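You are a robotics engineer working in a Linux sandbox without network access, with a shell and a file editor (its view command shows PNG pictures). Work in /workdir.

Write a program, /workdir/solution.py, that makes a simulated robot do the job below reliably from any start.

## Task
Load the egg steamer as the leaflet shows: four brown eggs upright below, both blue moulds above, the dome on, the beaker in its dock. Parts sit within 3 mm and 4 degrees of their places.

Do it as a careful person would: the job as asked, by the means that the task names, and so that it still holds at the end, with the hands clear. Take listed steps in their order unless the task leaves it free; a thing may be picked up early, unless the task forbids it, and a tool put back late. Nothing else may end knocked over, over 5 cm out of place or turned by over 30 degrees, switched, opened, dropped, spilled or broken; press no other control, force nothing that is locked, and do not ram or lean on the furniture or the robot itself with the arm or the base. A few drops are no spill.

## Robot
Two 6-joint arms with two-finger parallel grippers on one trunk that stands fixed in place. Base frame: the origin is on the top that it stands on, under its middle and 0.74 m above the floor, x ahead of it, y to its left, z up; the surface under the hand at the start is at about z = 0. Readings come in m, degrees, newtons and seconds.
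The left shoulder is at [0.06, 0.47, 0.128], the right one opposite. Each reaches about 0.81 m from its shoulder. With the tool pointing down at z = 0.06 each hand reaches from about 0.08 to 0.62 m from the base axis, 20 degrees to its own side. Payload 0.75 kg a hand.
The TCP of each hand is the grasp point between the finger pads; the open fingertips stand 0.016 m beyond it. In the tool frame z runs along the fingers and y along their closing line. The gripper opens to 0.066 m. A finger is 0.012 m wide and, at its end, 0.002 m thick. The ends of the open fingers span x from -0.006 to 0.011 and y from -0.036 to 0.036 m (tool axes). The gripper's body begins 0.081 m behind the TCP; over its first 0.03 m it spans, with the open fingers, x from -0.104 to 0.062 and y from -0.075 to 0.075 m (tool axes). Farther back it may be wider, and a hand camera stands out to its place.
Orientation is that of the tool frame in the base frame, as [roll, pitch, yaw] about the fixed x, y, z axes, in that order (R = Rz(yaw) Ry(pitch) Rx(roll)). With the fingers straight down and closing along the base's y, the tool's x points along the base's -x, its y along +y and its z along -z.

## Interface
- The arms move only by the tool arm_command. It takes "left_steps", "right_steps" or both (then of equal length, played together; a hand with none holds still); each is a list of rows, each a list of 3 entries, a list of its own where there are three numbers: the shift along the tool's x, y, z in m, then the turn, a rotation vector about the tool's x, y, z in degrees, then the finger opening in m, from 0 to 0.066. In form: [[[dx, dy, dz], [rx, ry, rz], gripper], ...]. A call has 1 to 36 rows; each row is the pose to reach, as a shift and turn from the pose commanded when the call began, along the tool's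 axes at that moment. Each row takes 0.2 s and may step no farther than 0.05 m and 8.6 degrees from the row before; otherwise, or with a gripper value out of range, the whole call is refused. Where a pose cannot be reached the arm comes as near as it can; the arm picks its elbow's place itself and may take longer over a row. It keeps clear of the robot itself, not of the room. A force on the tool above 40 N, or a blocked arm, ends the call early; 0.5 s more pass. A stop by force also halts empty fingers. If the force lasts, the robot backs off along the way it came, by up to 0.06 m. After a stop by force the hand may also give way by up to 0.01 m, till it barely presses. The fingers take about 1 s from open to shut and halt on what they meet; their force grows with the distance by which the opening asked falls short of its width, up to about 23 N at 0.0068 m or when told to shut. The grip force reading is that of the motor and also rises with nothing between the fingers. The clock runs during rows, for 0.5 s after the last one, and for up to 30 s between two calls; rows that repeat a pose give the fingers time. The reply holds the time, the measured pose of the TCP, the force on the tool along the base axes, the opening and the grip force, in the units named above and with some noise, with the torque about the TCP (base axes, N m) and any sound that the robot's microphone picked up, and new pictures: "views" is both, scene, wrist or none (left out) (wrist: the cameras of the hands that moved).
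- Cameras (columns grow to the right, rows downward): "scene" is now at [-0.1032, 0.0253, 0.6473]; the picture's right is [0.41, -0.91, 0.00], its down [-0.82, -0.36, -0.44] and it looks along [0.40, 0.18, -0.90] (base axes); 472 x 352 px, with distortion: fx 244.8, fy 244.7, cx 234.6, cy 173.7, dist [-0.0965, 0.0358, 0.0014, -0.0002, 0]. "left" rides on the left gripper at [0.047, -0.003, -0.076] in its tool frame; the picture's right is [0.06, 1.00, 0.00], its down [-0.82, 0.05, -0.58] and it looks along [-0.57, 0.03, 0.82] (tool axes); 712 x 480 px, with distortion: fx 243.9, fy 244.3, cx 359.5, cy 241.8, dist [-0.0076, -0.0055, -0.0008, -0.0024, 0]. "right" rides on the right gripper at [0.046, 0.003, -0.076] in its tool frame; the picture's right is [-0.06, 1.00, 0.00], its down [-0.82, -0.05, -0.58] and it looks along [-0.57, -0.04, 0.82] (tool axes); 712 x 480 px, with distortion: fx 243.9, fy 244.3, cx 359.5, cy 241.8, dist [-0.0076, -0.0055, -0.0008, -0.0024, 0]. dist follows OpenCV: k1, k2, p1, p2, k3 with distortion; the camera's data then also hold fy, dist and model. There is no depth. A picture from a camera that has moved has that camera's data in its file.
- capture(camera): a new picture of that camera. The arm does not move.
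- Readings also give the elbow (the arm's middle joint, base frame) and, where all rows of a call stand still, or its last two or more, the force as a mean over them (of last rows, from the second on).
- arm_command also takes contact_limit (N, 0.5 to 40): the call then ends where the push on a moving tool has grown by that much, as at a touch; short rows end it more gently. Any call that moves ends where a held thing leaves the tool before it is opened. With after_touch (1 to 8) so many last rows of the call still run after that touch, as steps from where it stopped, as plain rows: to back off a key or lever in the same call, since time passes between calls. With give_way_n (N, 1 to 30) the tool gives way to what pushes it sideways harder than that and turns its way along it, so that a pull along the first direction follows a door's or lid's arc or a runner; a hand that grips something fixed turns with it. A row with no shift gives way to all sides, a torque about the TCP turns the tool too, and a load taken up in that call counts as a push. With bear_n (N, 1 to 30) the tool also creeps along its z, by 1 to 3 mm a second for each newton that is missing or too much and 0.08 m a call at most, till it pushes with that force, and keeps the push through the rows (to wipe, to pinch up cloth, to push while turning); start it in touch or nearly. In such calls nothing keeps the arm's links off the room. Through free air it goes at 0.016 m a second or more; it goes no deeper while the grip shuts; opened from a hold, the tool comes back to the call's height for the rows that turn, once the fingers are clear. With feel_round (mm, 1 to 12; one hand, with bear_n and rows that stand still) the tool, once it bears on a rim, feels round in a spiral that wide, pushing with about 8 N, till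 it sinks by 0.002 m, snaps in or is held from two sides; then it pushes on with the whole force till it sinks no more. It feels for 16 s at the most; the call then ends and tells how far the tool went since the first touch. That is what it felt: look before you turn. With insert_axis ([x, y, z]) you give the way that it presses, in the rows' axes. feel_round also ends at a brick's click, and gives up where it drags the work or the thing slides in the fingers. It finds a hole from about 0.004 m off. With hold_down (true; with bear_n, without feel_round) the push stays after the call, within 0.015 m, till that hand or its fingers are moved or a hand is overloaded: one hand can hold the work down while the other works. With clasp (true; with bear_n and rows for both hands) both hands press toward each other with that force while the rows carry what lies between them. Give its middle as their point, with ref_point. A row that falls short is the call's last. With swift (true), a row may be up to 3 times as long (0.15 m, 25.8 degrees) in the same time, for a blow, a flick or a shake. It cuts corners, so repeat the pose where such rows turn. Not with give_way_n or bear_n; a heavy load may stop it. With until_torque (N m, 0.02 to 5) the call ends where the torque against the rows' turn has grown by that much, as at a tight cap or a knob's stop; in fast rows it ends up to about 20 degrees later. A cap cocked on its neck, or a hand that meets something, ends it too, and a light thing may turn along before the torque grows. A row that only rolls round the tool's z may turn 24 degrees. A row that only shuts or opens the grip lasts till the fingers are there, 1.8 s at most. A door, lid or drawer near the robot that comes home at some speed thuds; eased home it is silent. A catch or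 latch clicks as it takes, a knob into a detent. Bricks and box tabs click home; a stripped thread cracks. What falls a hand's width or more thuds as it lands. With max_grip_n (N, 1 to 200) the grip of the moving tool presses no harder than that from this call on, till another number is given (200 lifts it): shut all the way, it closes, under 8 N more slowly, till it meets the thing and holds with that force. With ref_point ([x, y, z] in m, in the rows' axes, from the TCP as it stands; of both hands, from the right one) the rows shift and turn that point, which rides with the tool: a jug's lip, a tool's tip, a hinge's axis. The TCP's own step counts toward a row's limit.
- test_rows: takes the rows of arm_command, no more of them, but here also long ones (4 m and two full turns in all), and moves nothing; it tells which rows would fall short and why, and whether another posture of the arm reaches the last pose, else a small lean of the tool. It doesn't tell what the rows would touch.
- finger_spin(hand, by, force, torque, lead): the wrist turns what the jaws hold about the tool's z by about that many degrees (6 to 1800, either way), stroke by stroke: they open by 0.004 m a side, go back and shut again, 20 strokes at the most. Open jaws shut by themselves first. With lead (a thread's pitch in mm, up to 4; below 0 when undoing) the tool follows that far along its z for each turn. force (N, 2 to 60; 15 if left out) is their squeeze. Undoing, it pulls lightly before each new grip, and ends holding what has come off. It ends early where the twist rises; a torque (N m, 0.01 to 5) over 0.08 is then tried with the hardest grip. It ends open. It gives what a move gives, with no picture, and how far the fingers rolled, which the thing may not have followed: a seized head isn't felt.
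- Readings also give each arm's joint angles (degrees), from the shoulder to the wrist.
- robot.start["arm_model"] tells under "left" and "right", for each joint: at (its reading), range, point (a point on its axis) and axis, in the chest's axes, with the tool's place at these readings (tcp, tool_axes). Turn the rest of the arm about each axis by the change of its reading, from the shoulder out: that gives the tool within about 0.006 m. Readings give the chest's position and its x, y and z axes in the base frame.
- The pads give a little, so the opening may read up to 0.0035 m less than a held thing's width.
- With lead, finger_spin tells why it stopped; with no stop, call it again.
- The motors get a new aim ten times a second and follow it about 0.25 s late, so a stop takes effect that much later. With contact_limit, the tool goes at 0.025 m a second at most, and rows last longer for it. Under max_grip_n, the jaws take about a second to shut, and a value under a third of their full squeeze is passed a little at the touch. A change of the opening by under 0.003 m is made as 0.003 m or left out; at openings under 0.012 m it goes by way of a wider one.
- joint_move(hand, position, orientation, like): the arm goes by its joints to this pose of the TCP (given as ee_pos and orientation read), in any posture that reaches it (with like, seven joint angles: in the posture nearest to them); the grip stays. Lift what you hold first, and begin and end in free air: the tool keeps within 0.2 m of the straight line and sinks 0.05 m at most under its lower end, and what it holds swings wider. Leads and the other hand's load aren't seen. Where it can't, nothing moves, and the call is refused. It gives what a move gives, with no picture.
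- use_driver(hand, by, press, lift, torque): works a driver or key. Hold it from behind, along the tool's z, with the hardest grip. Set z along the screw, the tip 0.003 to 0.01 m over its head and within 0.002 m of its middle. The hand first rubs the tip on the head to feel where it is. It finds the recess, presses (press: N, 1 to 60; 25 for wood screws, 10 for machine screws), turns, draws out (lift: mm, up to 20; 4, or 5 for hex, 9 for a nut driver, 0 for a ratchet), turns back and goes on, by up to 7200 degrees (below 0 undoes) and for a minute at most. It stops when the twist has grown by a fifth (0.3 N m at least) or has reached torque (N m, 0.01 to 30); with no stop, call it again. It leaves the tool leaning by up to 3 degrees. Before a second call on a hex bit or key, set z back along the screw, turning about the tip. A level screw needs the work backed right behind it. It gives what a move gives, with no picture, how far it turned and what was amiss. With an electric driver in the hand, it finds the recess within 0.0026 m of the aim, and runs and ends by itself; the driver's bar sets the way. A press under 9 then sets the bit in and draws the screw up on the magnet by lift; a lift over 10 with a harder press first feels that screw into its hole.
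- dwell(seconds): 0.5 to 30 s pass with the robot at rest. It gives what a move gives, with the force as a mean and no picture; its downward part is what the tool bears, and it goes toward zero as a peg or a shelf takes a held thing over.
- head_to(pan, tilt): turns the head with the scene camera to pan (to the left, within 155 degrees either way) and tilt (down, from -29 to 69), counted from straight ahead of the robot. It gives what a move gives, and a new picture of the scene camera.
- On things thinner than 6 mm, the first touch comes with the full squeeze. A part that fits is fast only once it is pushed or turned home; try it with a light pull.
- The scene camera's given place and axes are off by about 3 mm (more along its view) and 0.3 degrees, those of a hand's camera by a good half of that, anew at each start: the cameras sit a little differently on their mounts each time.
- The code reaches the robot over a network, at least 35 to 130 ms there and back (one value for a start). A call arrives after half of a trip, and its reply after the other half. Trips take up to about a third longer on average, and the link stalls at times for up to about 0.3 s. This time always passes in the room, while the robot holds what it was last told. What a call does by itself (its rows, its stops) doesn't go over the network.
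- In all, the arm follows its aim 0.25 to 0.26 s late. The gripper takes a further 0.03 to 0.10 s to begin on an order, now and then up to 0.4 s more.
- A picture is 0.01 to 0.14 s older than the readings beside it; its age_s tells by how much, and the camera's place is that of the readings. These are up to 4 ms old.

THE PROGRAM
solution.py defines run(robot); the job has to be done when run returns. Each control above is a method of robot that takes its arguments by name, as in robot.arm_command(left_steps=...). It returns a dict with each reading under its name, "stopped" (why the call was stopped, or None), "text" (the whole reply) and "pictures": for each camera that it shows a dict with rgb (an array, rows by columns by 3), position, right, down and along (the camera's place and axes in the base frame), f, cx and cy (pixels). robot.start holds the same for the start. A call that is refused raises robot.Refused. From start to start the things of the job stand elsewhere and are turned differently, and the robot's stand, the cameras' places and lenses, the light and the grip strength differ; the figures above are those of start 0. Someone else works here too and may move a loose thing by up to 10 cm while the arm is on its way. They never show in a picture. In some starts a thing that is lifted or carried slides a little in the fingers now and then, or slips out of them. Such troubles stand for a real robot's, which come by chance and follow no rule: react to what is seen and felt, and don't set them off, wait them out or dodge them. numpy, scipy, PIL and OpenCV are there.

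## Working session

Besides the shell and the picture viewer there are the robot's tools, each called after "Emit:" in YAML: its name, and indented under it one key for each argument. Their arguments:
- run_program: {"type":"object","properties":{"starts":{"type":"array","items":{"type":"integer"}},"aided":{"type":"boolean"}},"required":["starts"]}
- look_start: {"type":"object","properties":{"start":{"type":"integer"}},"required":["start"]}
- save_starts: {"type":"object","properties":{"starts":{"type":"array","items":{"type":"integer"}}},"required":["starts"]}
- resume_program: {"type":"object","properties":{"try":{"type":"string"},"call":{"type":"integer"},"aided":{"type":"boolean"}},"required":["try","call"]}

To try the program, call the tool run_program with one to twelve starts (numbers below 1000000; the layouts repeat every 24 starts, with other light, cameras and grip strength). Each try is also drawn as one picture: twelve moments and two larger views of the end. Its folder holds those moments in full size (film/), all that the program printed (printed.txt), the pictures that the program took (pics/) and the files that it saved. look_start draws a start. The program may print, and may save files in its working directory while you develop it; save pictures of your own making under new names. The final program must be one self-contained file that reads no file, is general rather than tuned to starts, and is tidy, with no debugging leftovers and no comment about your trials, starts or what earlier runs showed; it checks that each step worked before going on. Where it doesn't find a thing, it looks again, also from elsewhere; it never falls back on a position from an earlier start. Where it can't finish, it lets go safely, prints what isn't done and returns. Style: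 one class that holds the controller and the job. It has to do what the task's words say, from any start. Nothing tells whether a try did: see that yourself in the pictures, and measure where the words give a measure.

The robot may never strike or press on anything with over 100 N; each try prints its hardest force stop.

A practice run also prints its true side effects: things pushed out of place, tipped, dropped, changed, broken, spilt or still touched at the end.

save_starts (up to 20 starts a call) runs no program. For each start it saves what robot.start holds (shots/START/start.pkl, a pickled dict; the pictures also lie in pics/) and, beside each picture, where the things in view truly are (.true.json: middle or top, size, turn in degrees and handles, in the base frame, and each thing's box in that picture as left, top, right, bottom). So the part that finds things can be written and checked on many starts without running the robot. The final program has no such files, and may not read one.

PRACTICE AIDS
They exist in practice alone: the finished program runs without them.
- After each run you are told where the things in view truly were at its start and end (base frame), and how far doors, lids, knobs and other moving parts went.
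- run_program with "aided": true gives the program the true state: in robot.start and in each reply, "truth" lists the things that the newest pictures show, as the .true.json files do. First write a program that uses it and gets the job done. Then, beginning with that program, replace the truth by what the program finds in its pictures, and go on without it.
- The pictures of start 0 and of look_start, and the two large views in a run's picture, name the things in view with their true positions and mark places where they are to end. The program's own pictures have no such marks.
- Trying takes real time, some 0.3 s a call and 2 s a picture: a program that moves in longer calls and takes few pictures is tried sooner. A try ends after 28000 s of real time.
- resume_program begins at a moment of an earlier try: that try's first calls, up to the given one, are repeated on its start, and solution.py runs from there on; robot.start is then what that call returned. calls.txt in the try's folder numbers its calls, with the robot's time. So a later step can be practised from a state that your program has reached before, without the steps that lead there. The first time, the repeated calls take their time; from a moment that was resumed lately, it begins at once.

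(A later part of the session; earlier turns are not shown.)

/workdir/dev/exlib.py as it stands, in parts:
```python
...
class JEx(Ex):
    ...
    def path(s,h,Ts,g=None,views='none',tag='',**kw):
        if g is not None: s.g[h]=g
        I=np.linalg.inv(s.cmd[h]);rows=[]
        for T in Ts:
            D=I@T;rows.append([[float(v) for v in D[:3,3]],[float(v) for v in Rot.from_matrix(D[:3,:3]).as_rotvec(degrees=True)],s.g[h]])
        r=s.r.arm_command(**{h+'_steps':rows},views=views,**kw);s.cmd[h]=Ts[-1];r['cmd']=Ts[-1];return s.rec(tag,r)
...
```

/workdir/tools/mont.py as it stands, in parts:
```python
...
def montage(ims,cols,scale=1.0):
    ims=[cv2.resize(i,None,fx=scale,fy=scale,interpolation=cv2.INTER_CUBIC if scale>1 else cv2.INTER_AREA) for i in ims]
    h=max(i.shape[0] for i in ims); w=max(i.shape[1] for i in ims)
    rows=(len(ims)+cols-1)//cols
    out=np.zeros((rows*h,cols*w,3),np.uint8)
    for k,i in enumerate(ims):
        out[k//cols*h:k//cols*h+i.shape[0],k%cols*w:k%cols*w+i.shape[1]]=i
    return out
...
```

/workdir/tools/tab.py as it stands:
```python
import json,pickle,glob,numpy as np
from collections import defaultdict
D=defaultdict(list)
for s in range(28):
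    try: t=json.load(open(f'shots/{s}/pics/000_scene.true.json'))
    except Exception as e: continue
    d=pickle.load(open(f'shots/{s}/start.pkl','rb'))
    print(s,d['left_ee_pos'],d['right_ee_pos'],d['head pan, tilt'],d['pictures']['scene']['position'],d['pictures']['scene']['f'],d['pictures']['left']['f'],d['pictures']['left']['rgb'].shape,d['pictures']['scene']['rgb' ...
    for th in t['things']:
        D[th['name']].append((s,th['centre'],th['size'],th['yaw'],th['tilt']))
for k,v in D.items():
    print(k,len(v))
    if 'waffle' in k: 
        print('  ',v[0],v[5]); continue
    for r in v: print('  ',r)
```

```bash
cd /workdir; cat dev/exlib.py; cat dev/ex4.py; cat tools/geo.py
```

```text
import numpy as np, pickle, time, os
from scipy.spatial.transform import Rotation as Rot
LOG=[]
def rpy(v): return Rot.from_euler('xyz',v,degrees=True).as_matrix()
def Rz(a): return Rot.from_euler('z',a,degrees=True).as_matrix()
def Ry(a): return Rot.from_euler('y',a,degrees=True).as_matrix()
def Rx(a): return Rot.from_euler('x',a,degrees=True).as_matrix()
DOWN=np.diag([-1.,1,-1])
def ori(yaw,pitch=0,roll=0): return Rz(yaw)@Ry(-pitch)@Rx(roll)@DOWN
class Ex:
    def __init__(s,robot):
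        s.r=robot; s.last=robot.start; s.g={'left':0.066,'right':0.066}; LOG.append(('start',robot.start))
    def pose(s,h): return np.array(s.last[h+'_ee_pos']),rpy(s.last[h+'_orientation'])
    def rec(s,tag,r):
        s.last={**s.last,**r}; LOG.append((tag,r)); return r
    def rel(s,h,d,w,g=None,views='none',step=0.04,astep=7,hold=0,tag='',**kw):
        if g is not None: s.g[h]=g
        d=np.array(d,float); w=np.array(w,float)
        n=int(max(1,np.ceil(np.linalg.norm(d)/step),np.ceil(np.linalg.norm(w)/astep)))
        rows=[[list(map(float,d*k/n)),list(map(float,w*k/n)),s.g[h]] for k in range(1,n+1)]
        rows+= [rows[-1]]*hold
        r=s.r.arm_command(**{h+'_steps':rows},views=views,**kw)
        return s.rec(tag,r)
    def go(s,h,p,R,tag='',**kw):
        p0,R0=s.pose(h)
        d=R0.T@(np.array(p)-p0); w=Rot.from_matrix(R0.T@R).as_rotvec(degrees=True)
        r=s.rel(h,d,w,tag=tag,**kw)
        p1,R1=s.pose(h)
        print(tag,h,'t',r['t'],'err mm',np.round((p1-p)*1e3,1),'rot',np.round(Rot.from_matrix(R1@R.T).as_rotvec(degrees=True),1),'F',r[h+'_force'],'q',r[h+'_joint angles'],r['stopped'])
        return r
    def save(s): pickle.dump(LOG,open('log.pkl','wb'))
J6=[0,1,3,4,5,6]
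class Kin:
    def __init__(s,start,h):
        M=start['arm_model'][h];s.h=h;s.at=np.radians(M['at'])[J6];c=np.array([0,0,.128])
        s.ax=np.array(M['axis'])[J6];s.ax/=np.linalg.norm(s.ax,axis=1)[:,None];s.pt=np.array(M['point'])[J6]+c
        s.E=np.eye(4);s.E[:3,:3]=Rot.from_matrix(np.array(M['tool_axes']).T).as_matrix();s.E[:3,3]=M['tcp']+c
    def fk(s,q,jac=False):
        T=np.eye(4);A=[];P=[]
        for i in range(6):
            A.append(T[:3,:3]@s.ax[i]);P.append(T[:3,:3]@s.pt[i]+T[:3,3])
            R=Rot.from_rotvec(s.ax[i]*(q[i]-s.at[i])).as_matrix();B=np.eye(4);B[:3,:3]=R;B[:3,3]=s.pt[i]-R@s.pt[i];T=T@B
        T=T@s.E
        if jac: A=np.array(A);return T,np.vstack([np.cross(A,T[:3,3]-np.array(P)).T,A.T])
        return T
    def ik(s,T,q):
        q=np.array(q,float)
        for _ in range(30):
            F,J=s.fk(q,True);e=np.r_[T[:3,3]-F[:3,3],Rot.from_matrix(T[:3,:3]@F[:3,:3].T).as_rotvec()]
            if abs(e).max()<1e-7: break
            q+=np.clip(np.linalg.solve(J,e),-.3,.3)
        return q
    def read(s,r):
        T=np.eye(4);T[:3,:3]=rpy(r[s.h+'_orientation']);T[:3,3]=r[s.h+'_ee_pos']
        return s.ik(T,np.radians(r[s.h+'_joint angles'])[J6])
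def TT(p,R):
    T=np.eye(4);T[:3,:3]=R;T[:3,3]=p;return T
class JEx(Ex):
    def __init__(s,robot):
        super().__init__(robot);s.k={h:Kin(robot.start,h) for h in s.g};s.cmd={}
    def jm(s,h,p,R,tag=''):
        r=s.r.joint_move(hand=h,position=[float(v) for v in p],orientation=[float(v) for v in Rot.from_matrix(R).as_euler('xyz',degrees=True)])
        s.cmd[h]=TT(p,R);r['cmd']=s.cmd[h];return s.rec(tag,r)
    def path(s,h,Ts,g=None,views='none',tag='',**kw):
        if g is not None: s.g[h]=g
        I=np.linalg.inv(s.cmd[h]);rows=[]
        for T in Ts:
            D=I@T;rows.append([[float(v) for v in D[:3,3]],[float(v) for v in Rot.from_matrix(D[:3,:3]).as_rotvec(degrees=True)],s.g[h]])
        r=s.r.arm_command(**{h+'_steps':rows},views=views,**kw);s.cmd[h]=Ts[-1];r['cmd']=Ts[-1];return s.rec(tag,r)
    def to(s,h,T,hold=0,step=0.04,**kw):
        A=s.cmd[h];w=Rot.from_matrix(A[:3,:3].T@T[:3,:3]).as_rotvec();d=T[:3,3]-A[:3,3]
        n=int(max(1,np.ceil(np.linalg.norm(d)/step),np.ceil(np.degrees(np.linalg.norm(w))/7.5)))
        Ts=[TT(A[:3,3]+d*k/n,A[:3,:3]@Rot.from_rotvec(w*k/n).as_matrix()) for k in range(1,n+1)]
        return s.path(h,Ts+[T]*hold,**kw)
def run(robot):
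    e=JEx(robot);rng=np.random.default_rng(1)
    for h,sg in (('left',1),('right',-1)):
        k=e.k[h]
        e.jm(h,[0.38,0.4*sg,0.25],ori(0),'jm')
        q0=k.ik(e.cmd[h],k.read(e.last))
        if h=='left':
            u=np.radians([1,1,-1,1,1,1])
            for a in [2]+list(2+0.05*np.arange(1,17)): e.path(h,[k.fk(q0+u*a)],tag='tiny')
            for _ in range(5): e.path(h,[e.cmd[h]],tag='rest')
            for _ in range(3): e.rec('rest',robot.dwell(seconds=1))
        for p,yaw,pitch in [([.38,.25,.16],0,0),([.15,.05,.14],-60,0),([.25,.45,.14],0,0),([.45,.55,.13],20,0),([.43,-.05,.2],-40,10),([.15,.25,.14],-90,-10),([.35,.15,.28],-90,20)]:
            if h=='right' and p[0]>.44: continue
            T=TT([p[0],p[1]*sg,p[2]],ori(yaw*sg,pitch));e.to(h,T,tag='go');q0=k.ik(T,k.read(e.last))
            s=rng.choice([-1,1],6)
            for a in (1,1.3,-1,-1.3): e.to(h,k.fk(q0+np.radians(s*a*np.array([1,2,1.6,1,1,1]))),tag='band'+h)
        e.to(h,TT([0.38,0.5*sg,0.3],ori(0)),tag='go')
    e.to('left',TT([0.25,0.15,0.18],ori(0)),tag='go')
    e.to('right',TT([0.25,-0.1,0.2],ori(90,35)),tag='go')
    for yaw in (0,-90): 
        e.to('left',TT([0.25,0.15,0.18],ori(yaw)),tag='go');e.rec('see',robot.capture(camera='right'))
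    e.to('right',TT([0.38,-0.5,0.3],ori(0)),tag='go')
    h='left';e.to(h,TT([0.12,-0.0,0.2],ori(-70)),tag='go') 
    e.to(h,TT([0.33,0.345,0.2],ori(0)),tag='go') if 0 else None
    e.save()
"""dev: bundle adjustment of part shapes from wrist pictures"""
import numpy as np, cv2, pickle
from scipy.spatial.transform import Rotation as Rot
from scipy.optimize import least_squares
np.set_printoptions(precision=2,suppress=True,linewidth=170)
def camT(p):
    T=np.eye(4);R=np.array([p['right'],p['down'],p['along']]).T;u,_,v=np.linalg.svd(R);T[:3,:3]=u@v;T[:3,3]=p['position'];return T
def proj(p,X):
    z=np.maximum(X[...,2],1e-3);x=X[...,0]/z;y=X[...,1]/z;k1,k2,p1,p2,k3=p['dist'];r=np.minimum(x*x+y*y,4);g=1+r*(k1+r*(k2+r*k3))
    return np.stack([p['f']*(x*g+2*p1*x*y+p2*(r+2*x*x))+p['cx'],p['fy']*(y*g+p1*(r+2*y*y)+2*p2*x*y)+p['cy']],-1)
def ap(T,X): return X@T[:3,:3].T+T[:3,3]
def se(v):
    T=np.eye(4);T[:3,:3]=Rot.from_rotvec(v[3:]).as_matrix();T[:3,3]=v[:3];return T
def place(x,y,z,yaw): return se(np.array([x,y,z,0,0,np.radians(yaw)]))
def ring(a,b,r,z,cx=0,cy=0,ns=14,nc=6):
    P=[];N=[]
    for k,(sx,sy) in enumerate(((1,1),(-1,1),(-1,-1),(1,-1))):
        t=(k+(np.arange(nc)+.5)/nc)*np.pi/2;n=np.c_[np.cos(t),np.sin(t)]
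        c=np.array([sx*(a-r),sy*(b-r)]);P.append(c+r*n);N.append(n)
        if ns:
            c2=np.array([(-1,1),(-1,-1),(1,-1),(1,1)][k])*[a-r,b-r];n=np.array([np.cos((k+1)*np.pi/2),np.sin((k+1)*np.pi/2)])
            f=(np.arange(ns)+.5)[:,None]/ns;P.append(c+(c2-c)*f+r*n);N.append(np.tile(n,(ns,1)))
    P=np.vstack(P)+[cx,cy];N=np.vstack(N)
    return np.c_[P,np.full(len(P),z)]*1e-3,np.c_[N,np.zeros(len(N))]
def circ(r,z,cx=0,cy=0,n=10): return ring(r,r,r,z,cx,cy,0,n)
def rect(p,T,z,half=110,s=4):
    g=(np.arange(2*half*s)/s-half)*1e-3;X,Y=np.meshgrid(g,-g)
    uv=proj(p,ap(np.linalg.inv(T),np.stack([X,Y,0*X+z*1e-3],-1))).astype(np.float32)
    return cv2.remap(p['rgb'][:,:,::-1].copy(),uv[...,0],uv[...,1],cv2.INTER_CUBIC)
def grid(im,half=110,s=4):
    for m in range(-half,half+1,10):
        k=(m+half)*s
        for a,b in (((k,0),(k,12)),((0,k),(12,k)),((k,half*s-4),(k,half*s+4)),((half*s-4,k),(half*s+4,k))): cv2.line(im,a,b,(0,0,255),1)
        if m%20==0:
            cv2.putText(im,str(m),(k-10,26),0,.4,(0,0,255));cv2.putText(im,str(-m),(14,k+4),0,.4,(0,0,255))
    return im
def fingermask(p):
    g=p['rgb'].max(2);m=np.zeros(g.shape,np.uint8)
    cv2.fillPoly(m,[np.array([[440,186],[712,250],[712,480],[520,480],[432,215]]),np.array([[282,178],[286,208],[180,480],[0,480],[0,230]])],1)
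    return cv2.dilate(m,np.ones((9,9),np.uint8))>0
def profiles(p,uv,n,reach):
    if 'blur' not in p: p['blur']=cv2.GaussianBlur(p['rgb'].astype(np.float32),(0,0),0.6)
    s=np.arange(-reach-1,reach+1.01,0.5);t=np.c_[-n[:,1],n[:,0]];A=0
    for o in (-1.5,0,1.5):
        q=(uv[:,None]+n[:,None]*s[None,:,None]+o*t[:,None]).astype(np.float32)
        A=A+cv2.remap(p['blur'],q[...,0],q[...,1],cv2.INTER_CUBIC,borderMode=cv2.BORDER_REPLICATE)/3
    G=A[:,2:]-A[:,:-2]
    return s[1:-1],G
def normals(p,Tco,P,N):
    Tn=np.cross([0,0,1.],N)
    uv=proj(p,ap(Tco,P));t=proj(p,ap(Tco,P+Tn*1e-4))-uv;t/=np.linalg.norm(t,axis=1,keepdims=True)+1e-12
    return uv,np.c_[t[:,1],-t[:,0]]*-1
def draw(p,Tco,curves,scale=3,box=None,found=None):
    im=cv2.resize(p['rgb'][:,:,::-1],None,fx=scale,fy=scale,interpolation=cv2.INTER_CUBIC)
    for P in curves:
        for u in proj(p,ap(Tco,P)): cv2.circle(im,tuple(np.round(((u+.5)*scale-.5)*8).astype(int)),8,(0,0,255),-1,cv2.LINE_AA,3)
    if box is None:
        u=proj(p,ap(Tco,np.vstack(curves)));lo=np.maximum(u.min(0)-10,0);hi=u.max(0)+10;box=(*lo,*hi)
    x0,y0,x1,y1=(np.array(box)*scale).astype(int)
    return im[y0:y1,x0:x1]
def coarse(p,Tco,P,N,sign,rng=28):
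    f=cv2.GaussianBlur(np.log(p['rgb'].astype(np.float32)+20),(0,0),1.3);gx=cv2.Sobel(f,-1,1,0)/8;gy=cv2.Sobel(f,-1,0,1)/8
    fm=fingermask(p);gx[fm]=0;gy[fm]=0;best=(-1e9,)
    c=ap(Tco,P.mean(0));d=c/np.linalg.norm(c)
    for roll in np.radians(np.arange(-6,7,2)):
      for dz in (-.008,0,.008):
        T=se(np.r_[d*dz,d*roll])@Tco;uv,n=normals(p,T,P,N)
        o=np.arange(-rng,rng+1,1);S=np.zeros((len(o),len(o)))
        for (u,v),(a,b),sg in zip(np.round(uv).astype(int),n,sign):
            ix=np.clip(u+o,0,f.shape[1]-1);iy=np.clip(v+o,0,f.shape[0]-1);g=gx[np.ix_(iy,ix)]*a+gy[np.ix_(iy,ix)]*b
            g=np.linalg.norm(g,axis=2)*(np.sign(g.sum(2))*sg>=0)
            S+=np.minimum(g,0.08)
        k=np.unravel_index(S.argmax(),S.shape)
        if S[k]>best[0]: best=(S[k],T,o[k[1]],o[k[0]])
    _,T,du,dv=best;c=ap(T,P.mean(0));c2=c+np.array([du,dv,0])*c[2]/p['f']
    ax=np.cross(c,c2)/np.linalg.norm(c)/np.linalg.norm(c2)
    return se(np.r_[0,0,0,ax])@T
def bundle(pics,Ts,model,par,free,reaches=(5,4,3,2,2,1.5,1.5),verbose=True):
    """model(par,cam)-> list of (name,P,N,sign,visible)"""
    par=dict(par);Ts=list(Ts)
    for reach in reaches:
        obs=[]
        for p,T in zip(pics,Ts):
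            cam=np.linalg.inv(T)[:3,3]*1e3;cs=model(par,cam)
            P=np.vstack([c[1] for c in cs]);N=np.vstack([c[2] for c in cs]);sg=np.concatenate([np.full(len(c[1]),c[3]) for c in cs]);vis=np.concatenate([np.broadcast_to(c[4],len(c[1])) for c in cs])
            nm=np.concatenate([[c[0]]*len(c[1]) for c in cs])
            uv,n=normals(p,T,P,N);s,G=profiles(p,uv,n,reach)
            g=np.linalg.norm(G,axis=2)*(np.sign(G.sum(2))*sg[:,None]>=0)
            pk=(g[:,1:-1]>=g[:,2:])&(g[:,1:-1]>g[:,:-2]);sc=np.sqrt(g[:,1:-1])*pk*np.exp(-.5*(s[1:-1]/reach)**2*2);k=sc.argmax(1)+1;i=np.arange(len(k))
            d=s[k]+.25*(g[i,k-1]-g[i,k+1])/(g[i,k-1]+g[i,k+1]-2*g[i,k]-1e-9)
            H,W=p['rgb'].shape[:2];ok=vis&(sc.max(1)>0)&(g[i,k]>2.5)&(uv[:,0]>4)&(uv[:,1]>4)&(uv[:,0]<W-5)&(uv[:,1]<H-5)
            ok&=~fingermask(p)[np.clip(uv[:,1].astype(int),0,H-1),np.clip(uv[:,0].astype(int),0,W-1)]
            obs.append((ok,(uv+n*d[:,None])[ok],n[ok],cam,nm[ok]))
        def res(x,split=False):
            q={**par,**{k:par[k]+x[i] for i,k in enumerate(free)}};out=[]
            for j,(p,T,(ok,uv,n,cam,_)) in enumerate(zip(pics,Ts,obs)):
                P=np.vstack([c[1] for c in model(q,cam)])[ok];v=x[len(free)+6*j:][:6]*1e-3
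                out.append(((proj(p,ap(T@se(v*[1,1,1,10,10,10]),P))-uv)*n).sum(1))
            return out if split else np.concatenate(out+[x[:len(free)]*.3,x[len(free):]*.1])
        r=least_squares(res,np.zeros(len(free)+6*len(pics)),loss='cauchy',f_scale=reach/5,max_nfev=6);x=r.x;out=res(x,True)
        par.update({k:par[k]+x[i] for i,k in enumerate(free)})
        Ts=[T@se(x[len(free)+6*j:][:6]*1e-3*[1,1,1,10,10,10]) for j,T in enumerate(Ts)]
    if verbose:
        print({k:round(float(par[k]),2) for k in free})
        e=np.concatenate(out);nm=np.concatenate([o[4] for o in obs])
        print({str(k):(int((nm==k).sum()),round(float(np.median(abs(e[nm==k]))),2)) for k in np.unique(nm)})
    return Ts,par
def sd(P,a,b,r,cx=0,cy=0):
    q=np.abs(P[:,:2]-[cx,cy])-[a-r,b-r];return np.linalg.norm(np.maximum(q,0),axis=1)+np.minimum(q.max(1),0)-r
def at(P,cam,z):
    P=P*1e3;return P+(cam-P)*((z-P[:,2])/(cam[2]-P[:,2]))[:,None]
def facing(P,N,cam):
    d=cam-P*1e3;return (d*N).sum(1)/np.linalg.norm(d,axis=1)
```

```bash
cd /workdir; cat tools/g2.py tools/g3.py tools/cal.py tools/mont.py
```

```text
import sys;sys.path.insert(0,'tools')
from geo import *
from mont import montage
L=pickle.load(open('runs/005_start0/log.pkl','rb'))
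W,I,S=pickle.load(open('v/g1.pkl','rb'))
def base(q,cam):
    o=[]
    P,N=ring(79,73,q['r0'],q['z0']);f=facing(P,N,cam);o.append(('outer',P,N,0,f<0.0))
    P,N=ring(q['a1'],q['b1'],q['r1'],q['z1']);o.append(('inner',P,N,1,facing(P,N,cam)<0))
    P,N=ring(q['a2'],q['b2'],q['r2'],q['z2']);o.append(('well',P,N,1,(facing(P,N,cam)<0)&(sd(at(P,cam,61),q['a1'],q['b1'],q['r1'])<-1)))
    P,N=ring(q['a1b'],q['b1b'],q['r1b'],q['z2']);o.append(('ledge',P,N,-1,sd(at(P,cam,61),q['a1'],q['b1'],q['r1'])<-2))
    P,N=ring(q['a3'],q['b3'],q['r3'],q['z3']);o.append(('floor',P,N,-1,(sd(at(P,cam,61),q['a1'],q['b1'],q['r1'])<-1)&(sd(at(P,cam,q['z2']),q['a2'],q['b2'],q['r2'])<-2)))
    P,N=circ(q['rh'],q['z3']);o.append(('plate',P,N,0,(sd(at(P,cam,61),q['a1'],q['b1'],q['r1'])<-1)&(sd(at(P,cam,q['z2']),q['a2'],q['b2'],q['r2'])<-1)))
    for n,k,s in (('dock_o','rdo',-1),('dock_i','rdi',1)):
        P,N=circ(q[k],q['zd'],q['xd']);o.append((n,P,N,s,(sd(at(P,cam,61),79,73,30)>1)&(sd(at(P,cam,45),79,73,30)>1)))
    return o
def tier(q,cam):
    o=[]
    P,N=ring(71,65,q['r0'],q['z0']);f=facing(P,N,cam);o.append(('outer',P,N,1,f<0.0))
    P,N=ring(q['a1'],q['b1'],q['r1'],q['z0']);o.append(('inner',P,N,1,facing(P,N,cam)<-.15))
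    P,N=ring(q['a1b'],q['b1b'],q['r1b'],q['z1']);o.append(('foot',P,N,-1,facing(P,N,cam)<-.3))
    for s in (-1,1):
        P,N=circ(q['ri'],q['zr'],s*q['xr']);o.append(('ring_i',P,N,1,facing(P,N,cam)<-.15))
        P,N=circ(q['ro'],q['zr'],s*q['xr']);o.append(('ring_o',P,N,-1,facing(P,N,cam)>.15))
        P,N=circ(q['rob'],q['z1'],s*q['xr']);o.append(('ring_ob',P,N,1,facing(P,N,cam)>.4))
        for j in (-1,0,1):
            P,N=ring(q['sa'],q['sb'],q['sb'],q['z1'],0,s*(q['sy']+j*q['sp']),ns=8,nc=1);o.append(('slot',P,N,1,(facing(P,N,cam)<-.1)&(abs(N[:,1])>.99)))
    P,N=circ(q['rp'],89);o.append(('peg',P,N,-1,facing(P,N,cam)>0.0))
    return o
def rack(q,cam):
    o=[]
    P,N=ring(q['a'],65,q['r0'],3);f=facing(P,N,cam);o.append(('outer',P,N,1,f<0.0))
    P,N=ring(q['a'],65,q['r0'],q['zb']);f=facing(P,N,cam);o.append(('outerb',P,N,1,f>0.1))
    for s in (-1,1):
      for t in (-1,1):
        P,N=circ(q['rh'],3,s*q['xh'],t*q['yh']);o.append(('hole',P,N,-1,facing(P,N,cam)>0))
        P,N=circ(q['rh'],q['zb'],s*q['xh'],t*q['yh']);o.append(('holeb',P,N,-1,facing(P,N,cam)<0))
    return o
def pan(q,cam):
    o=[]
    P,N=ring(62.5,56.5,q['r0'],19);f=facing(P,N,cam);o.append(('outer',P,N,0,f<0.0))
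    P,N=ring(q['a1'],q['b1'],q['r1'],19);o.append(('inner',P,N,1,facing(P,N,cam)<0))
    P,N=ring(q['a2'],q['b2'],q['r2'],q['z2']);o.append(('floor',P,N,-1,facing(P,N,cam)<-.2))
    return o
def dome(q,cam):
    o=[]
    P,N=ring(67,61,q['r0'],q['z0']);f=facing(P,N,cam);o.append(('outer',P,N,0,f<0.0))
    P,N=ring(q['a1'],q['b1'],q['r1'],0);o.append(('foot',P,N,0,facing(P,N,cam)<-.2))
    P,N=circ(q['rk'],q['zk']);o.append(('knob',P,N,1,facing(P,N,cam)<0))
    P,N=circ(q['rk'],q['zk2']);o.append(('knob2',P,N,1,facing(P,N,cam)>0))
    return o
Q={'base':(base,dict(r0=33,z0=60,a1=72.3,b1=66.4,r1=26.6,z1=61,a2=63.5,b2=57.5,r2=18,z2=52,a1b=72.3,b1b=66.3,r1b=26,a3=63,b3=57.5,r3=18,z3=31.5,rh=44,rdo=20.7,rdi=17,zd=25,xd=104.3),'z1'),
 'tier':(tier,dict(r0=25,z0=66,a1=68,b1=62,r1=22,z1=62,a1b=68,b1b=62,r1b=22,ri=20,ro=22.4,rob=22.4,zr=65,xr=36,sa=25,sb=1.7,sy=41,sp=8,rp=5),'z0'),
 'rack':(rack,dict(a=71,r0=25.5,zb=0,rh=19,xh=34,yh=30),''),
 'pan':(pan,dict(r0=17,a1=60,b1=54,r1=14.5,a2=60,b2=54,r2=14,z2=2),''),
 'dome':(dome,dict(r0=22,z0=42,a1=65,b1=59,r1=20,rk=13,zk=65,zk2=52),'z0')}
if __name__=='__main__':
  for k in sys.argv[1:]:
    m,q,fix=Q[k];pics=[L[i][1]['pictures']['left'] for i in I[k]]
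    Ts=[]
    for p in pics:
        T=np.linalg.inv(camT(p))@W[k];cs=m(q,np.linalg.inv(T)[:3,3]*1e3)
        v=np.concatenate([np.broadcast_to(c[4],len(c[1])) for c in cs])
        Ts.append(coarse(p,T,np.vstack([c[1] for c in cs])[v],np.vstack([c[2] for c in cs])[v],np.concatenate([np.full(len(c[1]),c[3]) for c in cs])[v]))
    Ts,_=bundle(pics,Ts,m,q,[],reaches=(4,3,2),verbose=False)
    Ts,q=bundle(pics,Ts,m,q,[n for n in q if n!=fix],reaches=(3,2,2,1.5,1.5))
    pickle.dump((Ts,q),open(f'v/{k}0.pkl','wb'))
    ims=[]
    for p,T in zip(pics,Ts):
        C=W[k]@np.linalg.inv(T);C0=camT(p)
        print('  cam true-read mm',(C[:3,3]-C0[:3,3])*1e3,'deg',Rot.from_matrix(C[:3,:3]@C0[:3,:3].T).as_rotvec(degrees=True))
        cs=m(q,np.linalg.inv(T)[:3,3]*1e3);ims.append(draw(p,T,[c[1][np.broadcast_to(c[4],len(c[1]))] for c in cs],2))
    cv2.imwrite(f'v/{k}.png',montage(ims[:3],3))
import sys;sys.path.insert(0,'tools');sys.path.insert(0,'dev')
from geo import *
from g2 import Q
from exlib import *
L=pickle.load(open(sys.argv[1]+'/log.pkl','rb'))
b=[t for t in L[0][1]['truth'] if t['name']=='egg steamer base'][0]
W=place(*b['centre'][:2],0,b['yaw'])@place(-0.023,0,0,0)
m=Q['base'][0];q=pickle.load(open('v/base0.pkl','rb'))[1]
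k=Kin(L[0][1],'left');out=[];Er=None
for i,(tag,r) in enumerate(L):
    if i==0 or 'left' not in r['pictures']: continue
    p=r['pictures']['left'];C0=camT(p)
    if Er is None or tag=='var':
        T=np.linalg.inv(C0)@W;cs=m(q,np.linalg.inv(T)[:3,3]*1e3);v=np.concatenate([np.broadcast_to(c[4],len(c[1])) for c in cs])
        T=coarse(p,T,np.vstack([c[1] for c in cs])[v],np.vstack([c[2] for c in cs])[v],np.concatenate([np.full(len(c[1]),c[3]) for c in cs])[v])
    else: T=np.linalg.inv(C0@Er)@W
    (T,),_=bundle([p],[T],m,q,[],reaches=(4,3,2,1.5,1.5),verbose=False)
    C=W@np.linalg.inv(T);Er=np.linalg.inv(C0)@C
    qr=k.read(r);F=k.fk(qr);Ft=F@np.linalg.inv(C0)@C0; X=np.linalg.inv(F)@C0
    qt=k.ik(C@np.linalg.inv(X),qr);Ft=k.fk(qt)
    print(i,tag,'q',np.degrees(qr).round(1),'dq',np.degrees(qt-qr),'tcp',(Ft[:3,3]-F[:3,3])*1e3,Rot.from_matrix(Ft[:3,:3]@F[:3,:3].T).as_rotvec(degrees=True))
    out.append((tag,qr,C0,C,r['cmd']))
pickle.dump(out,open(sys.argv[1]+'/cams.pkl','wb'))
import sys,pickle;sys.path.insert(0,'dev');sys.path.insert(0,'tools')
from exlib import *
from geo import *
def grav(k,q):
    T=np.eye(4);A=[];P=[]
    for i in range(6):
        A.append(T[:3,:3]@k.ax[i]);P.append(T[:3,:3]@k.pt[i]+T[:3,3])
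        R=Rot.from_rotvec(k.ax[i]*(q[i]-k.at[i])).as_matrix();B=np.eye(4);B[:3,:3]=R;B[:3,3]=k.pt[i]-R@k.pt[i];T=T@B
    T=T@k.E
    ms=[(1,.8,P[1]+.66*(P[2]-P[1])),(2,1.1,P[2]+.5*(P[4]-P[2])),(5,1.1,P[4]+.4*(T[:3,3]-P[4]))]
    return np.array([sum(A[j]@np.cross(c-P[j],[0,0,-9.81*m]) for n,m,c in ms if n>=j) for j in range(6)])
def fit(k,data,W0,label):
    names=list(W0)
    G=[grav(k,d[1]) for d in data]
    def res(x):
        o=[]
        for (n,q,C0,Tco),g in zip(data,G):
            X=np.linalg.inv(k.fk(q))@C0
            C=k.fk(q+np.radians(x[:6]+x[6:12]*g))@X@se(x[12:18]*[1e-3,1e-3,1e-3,.01745,.01745,.01745])
            j=18+3*names.index(n);W=W0[n]@place(x[j]*1e-3,x[j+1]*1e-3,0,x[j+2])
            D=np.linalg.inv(W)@C@Tco@place(0,0,.04,0);D[2,3]-=.04
            o.append(np.r_[D[:3,3]*1e3/[.2,.2,.3],Rot.from_matrix(D[:3,:3]).as_rotvec(degrees=True)/.15])
        return np.r_[np.concatenate(o),x[:6]/2,x[6:12]/.3,x[12:15]/1.5,x[15:18]/.2,x[18:]/.4]
    r=least_squares(res,np.zeros(18+3*len(names)));x=r.x
    print(label,'off',x[:6],'comp',x[6:12],'he',x[12:18],'obj',x[18:])
    e=r.fun[:6*len(data)].reshape(-1,6)*[.2,.2,.3,.15,.15,.15]
    for d,v in zip(data,e): print('  ',d[0],v)
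if __name__=='__main__':
    L=pickle.load(open('runs/005_start0/log.pkl','rb'));k=Kin(L[0][1],'left');W,I,S=pickle.load(open('v/g1.pkl','rb'));W.pop('pan');data=[]
    for n in W:
        for i,T in zip(I[n],pickle.load(open(f'v/{n}0.pkl','rb'))[0]): data.append((n,k.read(L[i][1]),camT(L[i][1]['pictures']['left']),T))
    fit(k,data,W,'005')
    L=pickle.load(open('runs/006_start1/log.pkl','rb'));k=Kin(L[0][1],'left');W={'base':place(.383,.24,0,-81)@place(-.023,0,0,0)}
    D=pickle.load(open('runs/006_start1/cams.pkl','rb'));D=D[:1]+D[11:12]+D[-10:]
    fit(k,[('base',q,C0,np.linalg.inv(C)@W['base']) for t,q,C0,C,_ in D],W,'006')
    for run in ('008_start0','008_start5'):
        L=pickle.load(open(f'runs/{run}/log.pkl','rb'))
        for h,n in (('left',16),('right',12)):
            k=Kin(L[0][1],h);B=[r for t,r in L if t=='band'+h][:n]
            for i in range(0,n,4):
                q=[k.read(r) for r in B[i:i+4]];lag=np.degrees([k.ik(r['cmd'],a)-a for r,a in zip(B[i:i+4],q)]);up=lag[:2].mean(0);dn=lag[2:].mean(0)
                print(grav(k,q[0])[[1,2,4]],((up+dn)/2)[[1,2]],(abs(up-dn)/2)[[1,2]])
import sys,cv2,numpy as np
def montage(ims,cols,scale=1.0):
    ims=[cv2.resize(i,None,fx=scale,fy=scale,interpolation=cv2.INTER_CUBIC if scale>1 else cv2.INTER_AREA) for i in ims]
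    h=max(i.shape[0] for i in ims); w=max(i.shape[1] for i in ims)
    rows=(len(ims)+cols-1)//cols
    out=np.zeros((rows*h,cols*w,3),np.uint8)
    for k,i in enumerate(ims):
        out[k//cols*h:k//cols*h+i.shape[0],k%cols*w:k%cols*w+i.shape[1]]=i
    return out
if __name__=='__main__':
    out,cols,scale=sys.argv[1],int(sys.argv[2]),float(sys.argv[3])
    cv2.imwrite(out,montage([cv2.imread(f) for f in sys.argv[4:]],cols,scale))
```

```bash
cd /workdir; python -c "
import cv2,sys
sys.path.insert(0,'tools')
from mont import montage
ims=[cv2.imread(f'shots/{i}/pics/000_scene.png') for i in (0,5,9,14)]
cv2.imwrite('v/a.png',montage(ims,2,1.5))
"; ls shots/0 shots/0/pics; cat shots/0/pics/000_scene.true.json | head -c 2500
```

```text
shots/0:
pics
start.pkl

shots/0/pics:
000_left.json
000_left.png
000_left.true.json
000_right.json
000_right.png
000_right.true.json
000_scene.json
000_scene.png
000_scene.true.json
{"time_s": 0.0, "things": [{"name": "egg steamer base", "centre": [0.367, 0.244, 0.031], "size": [0.204, 0.146, 0.061], "yaw": -92.0, "tilt": 0, "foot_top_z": [0.0, 0.061], "box": [196, 84, 262, 138]}, {"name": "water pan", "centre": [0.265, 0.435, 0.01], "size": [0.125, 0.113, 0.019], "yaw": -90.0, "tilt": 0, "foot_top_z": [0.0, 0.019], "box": [143, 103, 191, 141]}, {"name": "egg rack", "centre": [0.506, 0.58, 0.025], "size": [0.142, 0.13, 0.05], "yaw": -165.0, "tilt": 0, "foot_top_z": [0.0, 0.05], "box": [149, 52, 188, 80]}, {"name": "brown egg", "centre": [0.096, 0.021, 0.028], "size": [0.043, 0.043, 0.056], "yaw": 125.0, "tilt": 0, "foot_top_z": [0.0, 0.056], "box": [260, 207, 276, 224]}, {"name": "brown egg", "centre": [0.107, 0.098, 0.028], "size": [0.043, 0.043, 0.056], "yaw": -41.0, "tilt": 0, "foot_top_z": [0.0, 0.056], "box": [235, 192, 250, 209]},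 {"name": "brown egg", "centre": [0.153, -0.089, 0.028], "size": [0.043, 0.043, 0.056], "yaw": 26.0, "tilt": 0, "foot_top_z": [0.0, 0.056], "box": [306, 204, 323, 221]}, {"name": "brown egg", "centre": [0.299, 0.011, 0.031], "size": [0.043, 0.043, 0.056], "yaw": -90.0, "tilt": 0, "foot_top_z": [0.003, 0.059], "box": [288, 147, 303, 162]}, {"name": "upper tier", "centre": [0.419, 0.047, 0.045], "size": [0.142, 0.13, 0.089], "yaw": -86.0, "tilt": 0, "foot_top_z": [0.0, 0.089], "box": [269, 95, 323, 148]}, {"name": "blue egg bite mould", "centre": [0.24, 0.165, 0.015], "size": [0.048, 0.048, 0.03], "yaw": 22.0, "tilt": 0, "foot_top_z": [0.0, 0.03], "box": [231, 146, 248, 162]}, {"name": "blue egg bite mould", "centre": [0.167, 0.287, 0.015], "size": [0.048, 0.048, 0.03], "yaw": -49.0, "tilt": 0, "foot_top_z": [0.0, 0.03], "box": [182, 151, 200, 168]}, {"name": "steamer dome", "centre": [0.266, 0.608, 0.034], "size": [0.134, 0.122, 0.067], "yaw": 87.0, "tilt": 0, "foot_top_z": [0.0, 0.067], "box": [97, 82, 149, 126]}, {"name": "water beaker", "centre": [0.128, 0.204, 0.03], "size": [0.036, 0.035, 0.06], "yaw": 128.0, "tilt": 0, "foot_top_z": [0.0, 0.06], "box": [202, 168, 217, 189]}, {"name": "waffle iron base", "centre": [0.382, -0.49, 0.045], "size": [0.14, 0.154, 0.09], "yaw": -90.0, "tilt": 0, "foot_top_z": [0.0, 0.09], "box": [436, 162, 477, 228]}, {"name": "leaflet", "centre": [0.619, -0.46, 0.133], "size": [0.42, 0.193, 0.265], "yaw": -90.0, "tilt": 0, "foot_top_z": [0.0, 0.265], "box": [385, 33, 477, 164]}, {"name": "upper waffle plate", "centre": [0.44, -0.305, 0.023], "size": [0.15, 0.104, 0.047],
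```

View /workdir/v/a.png

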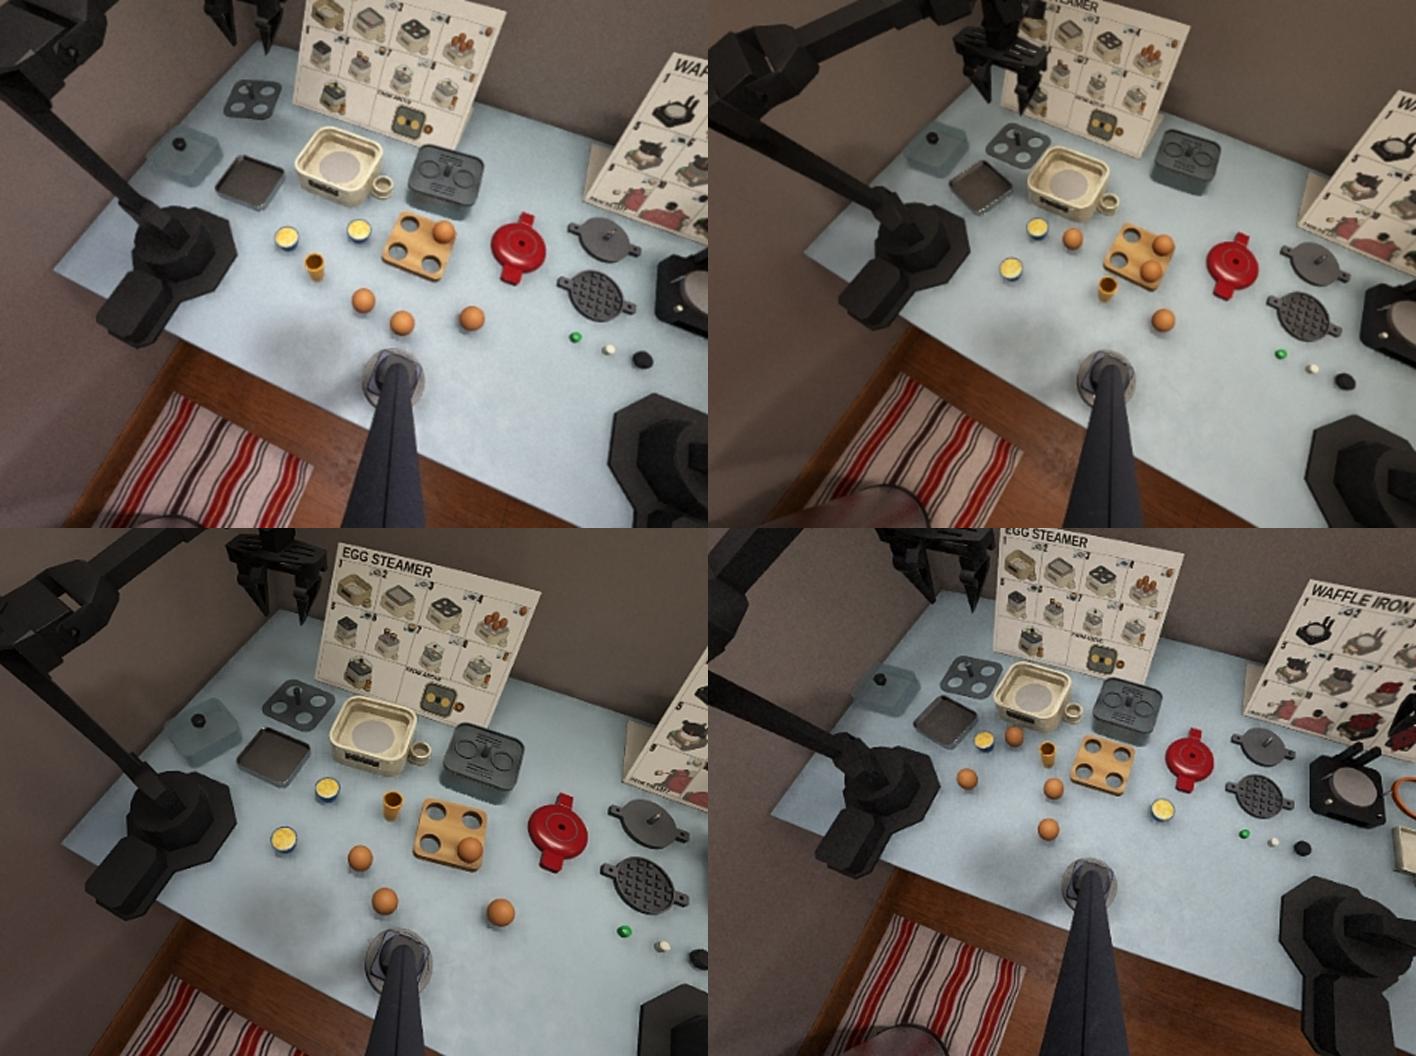

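```bash
cd /workdir
python -c "
import cv2,sys,pickle
sys.path.insert(0,'tools')
from mont import montage
L=pickle.load(open('runs/005_start0/log.pkl','rb'))
ims=[L[i][1]['pictures']['left']['rgb'][:300,150:570,::-1] for i in (11,12,13,14,15,16,17,3,7)]
cv2.imwrite('v/a.png',montage(ims,3,1.0))
"; python tools/tab.py | head -40
```

```text
0 [0.3853, 0.4388, 0.2658] [0.3956, -0.4713, 0.2034] [24.0, 63.8] [-0.1032  0.0253  0.6473] 244.8 243.9 (480, 712, 3) (352, 472, 3) [-0.0001, 0.0001, 0.128]
1 [0.4025, 0.4167, 0.288] [0.3955, -0.4703, 0.2037] [34.3, 54.0] [-0.0995  0.0412  0.6589] 216.8 243.9 (480, 712, 3) (352, 472, 3) [-0.0001, 0.0001, 0.128]
2 [0.2713, 0.2275, 0.3205] [0.2877, -0.0238, 0.2243] [15.1, 61.7] [-0.0975  0.0168  0.6497] 247.8 243.9 (480, 712, 3) (352, 472, 3) [-0.0, 0.0001, 0.1279]
3 [0.3342, 0.2511, 0.2585] [0.3411, -0.0877, 0.2253] [16.5, 53.1] [-0.089   0.0209  0.66  ] 217.1 243.9 (480, 712, 3) (352, 472, 3) [-0.0002, 0.0, 0.1282]
4 [0.2925, 0.2995, 0.3203] [0.3505, -0.0427, 0.2247] [17.1, 54.7] [-0.0908  0.0212  0.658 ] 254.8 243.9 (480, 712, 3) (352, 472, 3) [0.0001, 0.0002, 0.1279]
5 [0.2944, 0.362, 0.2537] [0.3955, -0.4692, 0.2034] [29.1, 63.3] [-0.1051  0.0306  0.6479] 226.0 243.9 (480, 712, 3) (352, 472, 3) [-0.0001, -0.0, 0.1281]
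6 [0.2933, 0.1978, 0.2752] [0.2861, -0.0366, 0.246] [21.2, 59.0] [-0.0968  0.0244  0.6528] 219.5 243.9 (480, 712, 3) (352, 472, 3) [-0.0001, 0.0, 0.128]
7 [0.3039, 0.3745, 0.2484] [0.3955, -0.47, 0.2035] [24.8, 59.3] [-0.0987  0.0282  0.6524] 246.2 243.9 (480, 712, 3) (352, 472, 3) [-0.0001, -0.0, 0.128]
8 [0.3384, 0.3855, 0.3111] [0.3956, -0.4702, 0.2033] [29.0, 63.2] [-0.105   0.0305  0.648 ] 196.3 243.9 (480, 712, 3) (352, 472, 3) [-0.0002, 0.0002, 0.1281]
9 [0.3655, 0.3722, 0.291] [0.3957, -0.4692, 0.2033] [25.6, 58.1] [-0.098   0.0298  0.6538] 259.3 243.9 (480, 712, 3) (352, 472, 3) [0.0, -0.0, 0.1279]
10 [0.327, 0.4221, 0.3209] [0.3954, -0.4708, 0.2034] [20.6, 60.3] [-0.098   0.0234  0.6512] 199.6 243.9 (480, 712, 3) (352, 472, 3) [0.0001, 0.0, 0.1281]
11 [0.2987, 0.3629, 0.3367] [0.3955, -0.4705, 0.2033] [23.2, 60.4] [-0.0992  0.0261  0.6511] 241.1 243.9 (480, 712, 3) (352, 472, 3) [0.0002, -0.0003, 0.1278]
12 [0.2734, 0.2249, 0.3142] [0.2893, -0.0074, 0.2245] [25.6, 58.9] [-0.0987  0.0293  0.6529] 218.9 243.9 (480, 712, 3) (352, 472, 3) [-0.0002, -0.0, 0.1281]
13 [0.4425, 0.3686, 0.226] [0.2872, -0.0257, 0.2248] [17.7, 56.0] [-0.0924  0.0216  0.6563] 210.7 243.9 (480, 712, 3) (352, 472, 3) [0.0001, -0.0, 0.128]
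14 [0.2738, 0.3167, 0.3465] [0.3957, -0.47, 0.2033] [19.1, 65.2] [-0.1029  0.0198  0.6458] 218.5 243.9 (480, 712, 3) (352, 472, 3) [-0.0, 0.0, 0.128]
15 [0.3601, 0.4615, 0.3277] [0.3956, -0.4696, 0.2038] [14.9, 60.4] [-0.0961  0.017   0.651 ] 222.9 243.9 (480, 712, 3) (352, 472, 3) [-0.0, -0.0001, 0.1281]
16 [0.2974, 0.1912, 0.2827] [0.3427, -0.0834, 0.2257] [10.6, 61.3] [-0.096  0.012  0.65 ] 194.8 243.9 (480, 712, 3) (352, 472, 3) [-0.0, -0.0001, 0.1279]
17 [0.2799, 0.3111, 0.3151] [0.3953, -0.4697, 0.2034] [21.1, 54.1] [-0.0918  0.0263  0.6588] 219.4 243.9 (480, 712, 3) (352, 472, 3) [0.0001, 0.0001, 0.1281]
18 [0.303, 0.3823, 0.289] [0.3957, -0.4711, 0.2034] [37.9, 57.1] [-0.1049  0.0429  0.655 ] 245.0 243.9 (480, 712, 3) (352, 472, 3) [-0.0001, -0.0001, 0.1282]
19 [0.3624, 0.207, 0.2262] [0.3389, -0.0955, 0.2249] [12.1, 63.7] [-0.0991  0.0129  0.6474] 218.2 243.9 (480, 712, 3) (352, 472, 3) [-0.0001, 0.0001, 0.1279]
20 [0.2717, 0.3737, 0.3078] [0.3955, -0.4706, 0.2028] [35.7, 57.2] [-0.1033  0.0408  0.655 ] 215.3 243.9 (480, 712, 3) (352, 472, 3) [0.0002, 0.0, 0.1279]
21 [0.3876, 0.3585, 0.2879] [0.2877, -0.0229, 0.2253] [16.4, 60.3] [-0.0964  0.0187  0.6512] 207.2 243.9 (480, 712, 3) (352, 472, 3) [0.0, -0.0001, 0.128]
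22 [0.3964, 0.3191, 0.2278] [0.3374, -0.1, 0.2263] [32.9, 57.1] [-0.1014  0.0379  0.655 ] 195.9 243.9 (480, 712, 3) (352, 472, 3) [-0.0001, 0.0001, 0.128]
23 [0.352, 0.2246, 0.2276] [0.2854, -0.0453, 0.2588] [23.7, 62.6] [-0.1017  0.0256  0.6486] 204.4 243.9 (480, 712, 3) (352, 472, 3) [0.0001, 0.0001, 0.1281]
24 [0.3389, 0.469, 0.254] [0.3955, -0.4712, 0.2033] [31.6, 60.4] [-0.1036  0.0347  0.651 ] 238.9 243.9 (480, 712, 3) (352, 472, 3) [0.0001, -0.0, 0.128]
25 [0.283, 0.3806, 0.2915] [0.3956, -0.4701, 0.2037] [23.2, 63.5] [-0.1025  0.0246  0.6477] 210.1 243.9 (480, 712, 3) (352, 472, 3) [0.0, -0.0002, 0.1282]
26 [0.3282, 0.3192, 0.2728] [0.2876, -0.0242, 0.2243] [11.9, 55.5] [-0.09    0.0147  0.6571] 240.1 243.9 (480, 712, 3) (352, 472, 3) [-0.0, 0.0001, 0.128]
27 [0.3782, 0.2559, 0.2269] [0.3441, -0.0759, 0.225] [24.3, 60.6] [-0.0999  0.0271  0.6509] 240.4 243.9 (480, 712, 3) (352, 472, 3) [0.0001, 0.0002, 0.128]
egg steamer base 28
   (0, [0.367, 0.244, 0.031], [0.204, 0.146, 0.061], -92.0, 0)
   (1, [0.383, 0.24, 0.031], [0.204, 0.146, 0.061], -81.0, 0)
   (2, [0.386, 0.137, 0.031], [0.204, 0.146, 0.061], -91.0, 0)
   (3, [0.39, 0.128, 0.031], [0.204, 0.146, 0.061], -94.0, 0)
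   (4, [0.371, 0.125, 0.031], [0.204, 0.146, 0.061], -89.0, 0)
   (5, [0.349, 0.238, 0.031], [0.204, 0.146, 0.061], -88.0, 0)
   (6, [0.355, 0.152, 0.031], [0.204, 0.146, 0.061], -90.0, 0)
   (7, [0.335, 0.249, 0.031], [0.204, 0.146, 0.061], -93.0, 0)
   (8, [0.349, 0.232, 0.031], [0.204, 0.146, 0.061], -93.0, 0)
   (9, [0.389, 0.19, 0.031], [0.204, 0.146, 0.061], -84.0, 0)
   (10, [0.368, 0.238, 0.031], [0.204, 0.146, 0.061], -96.0, 0)
```

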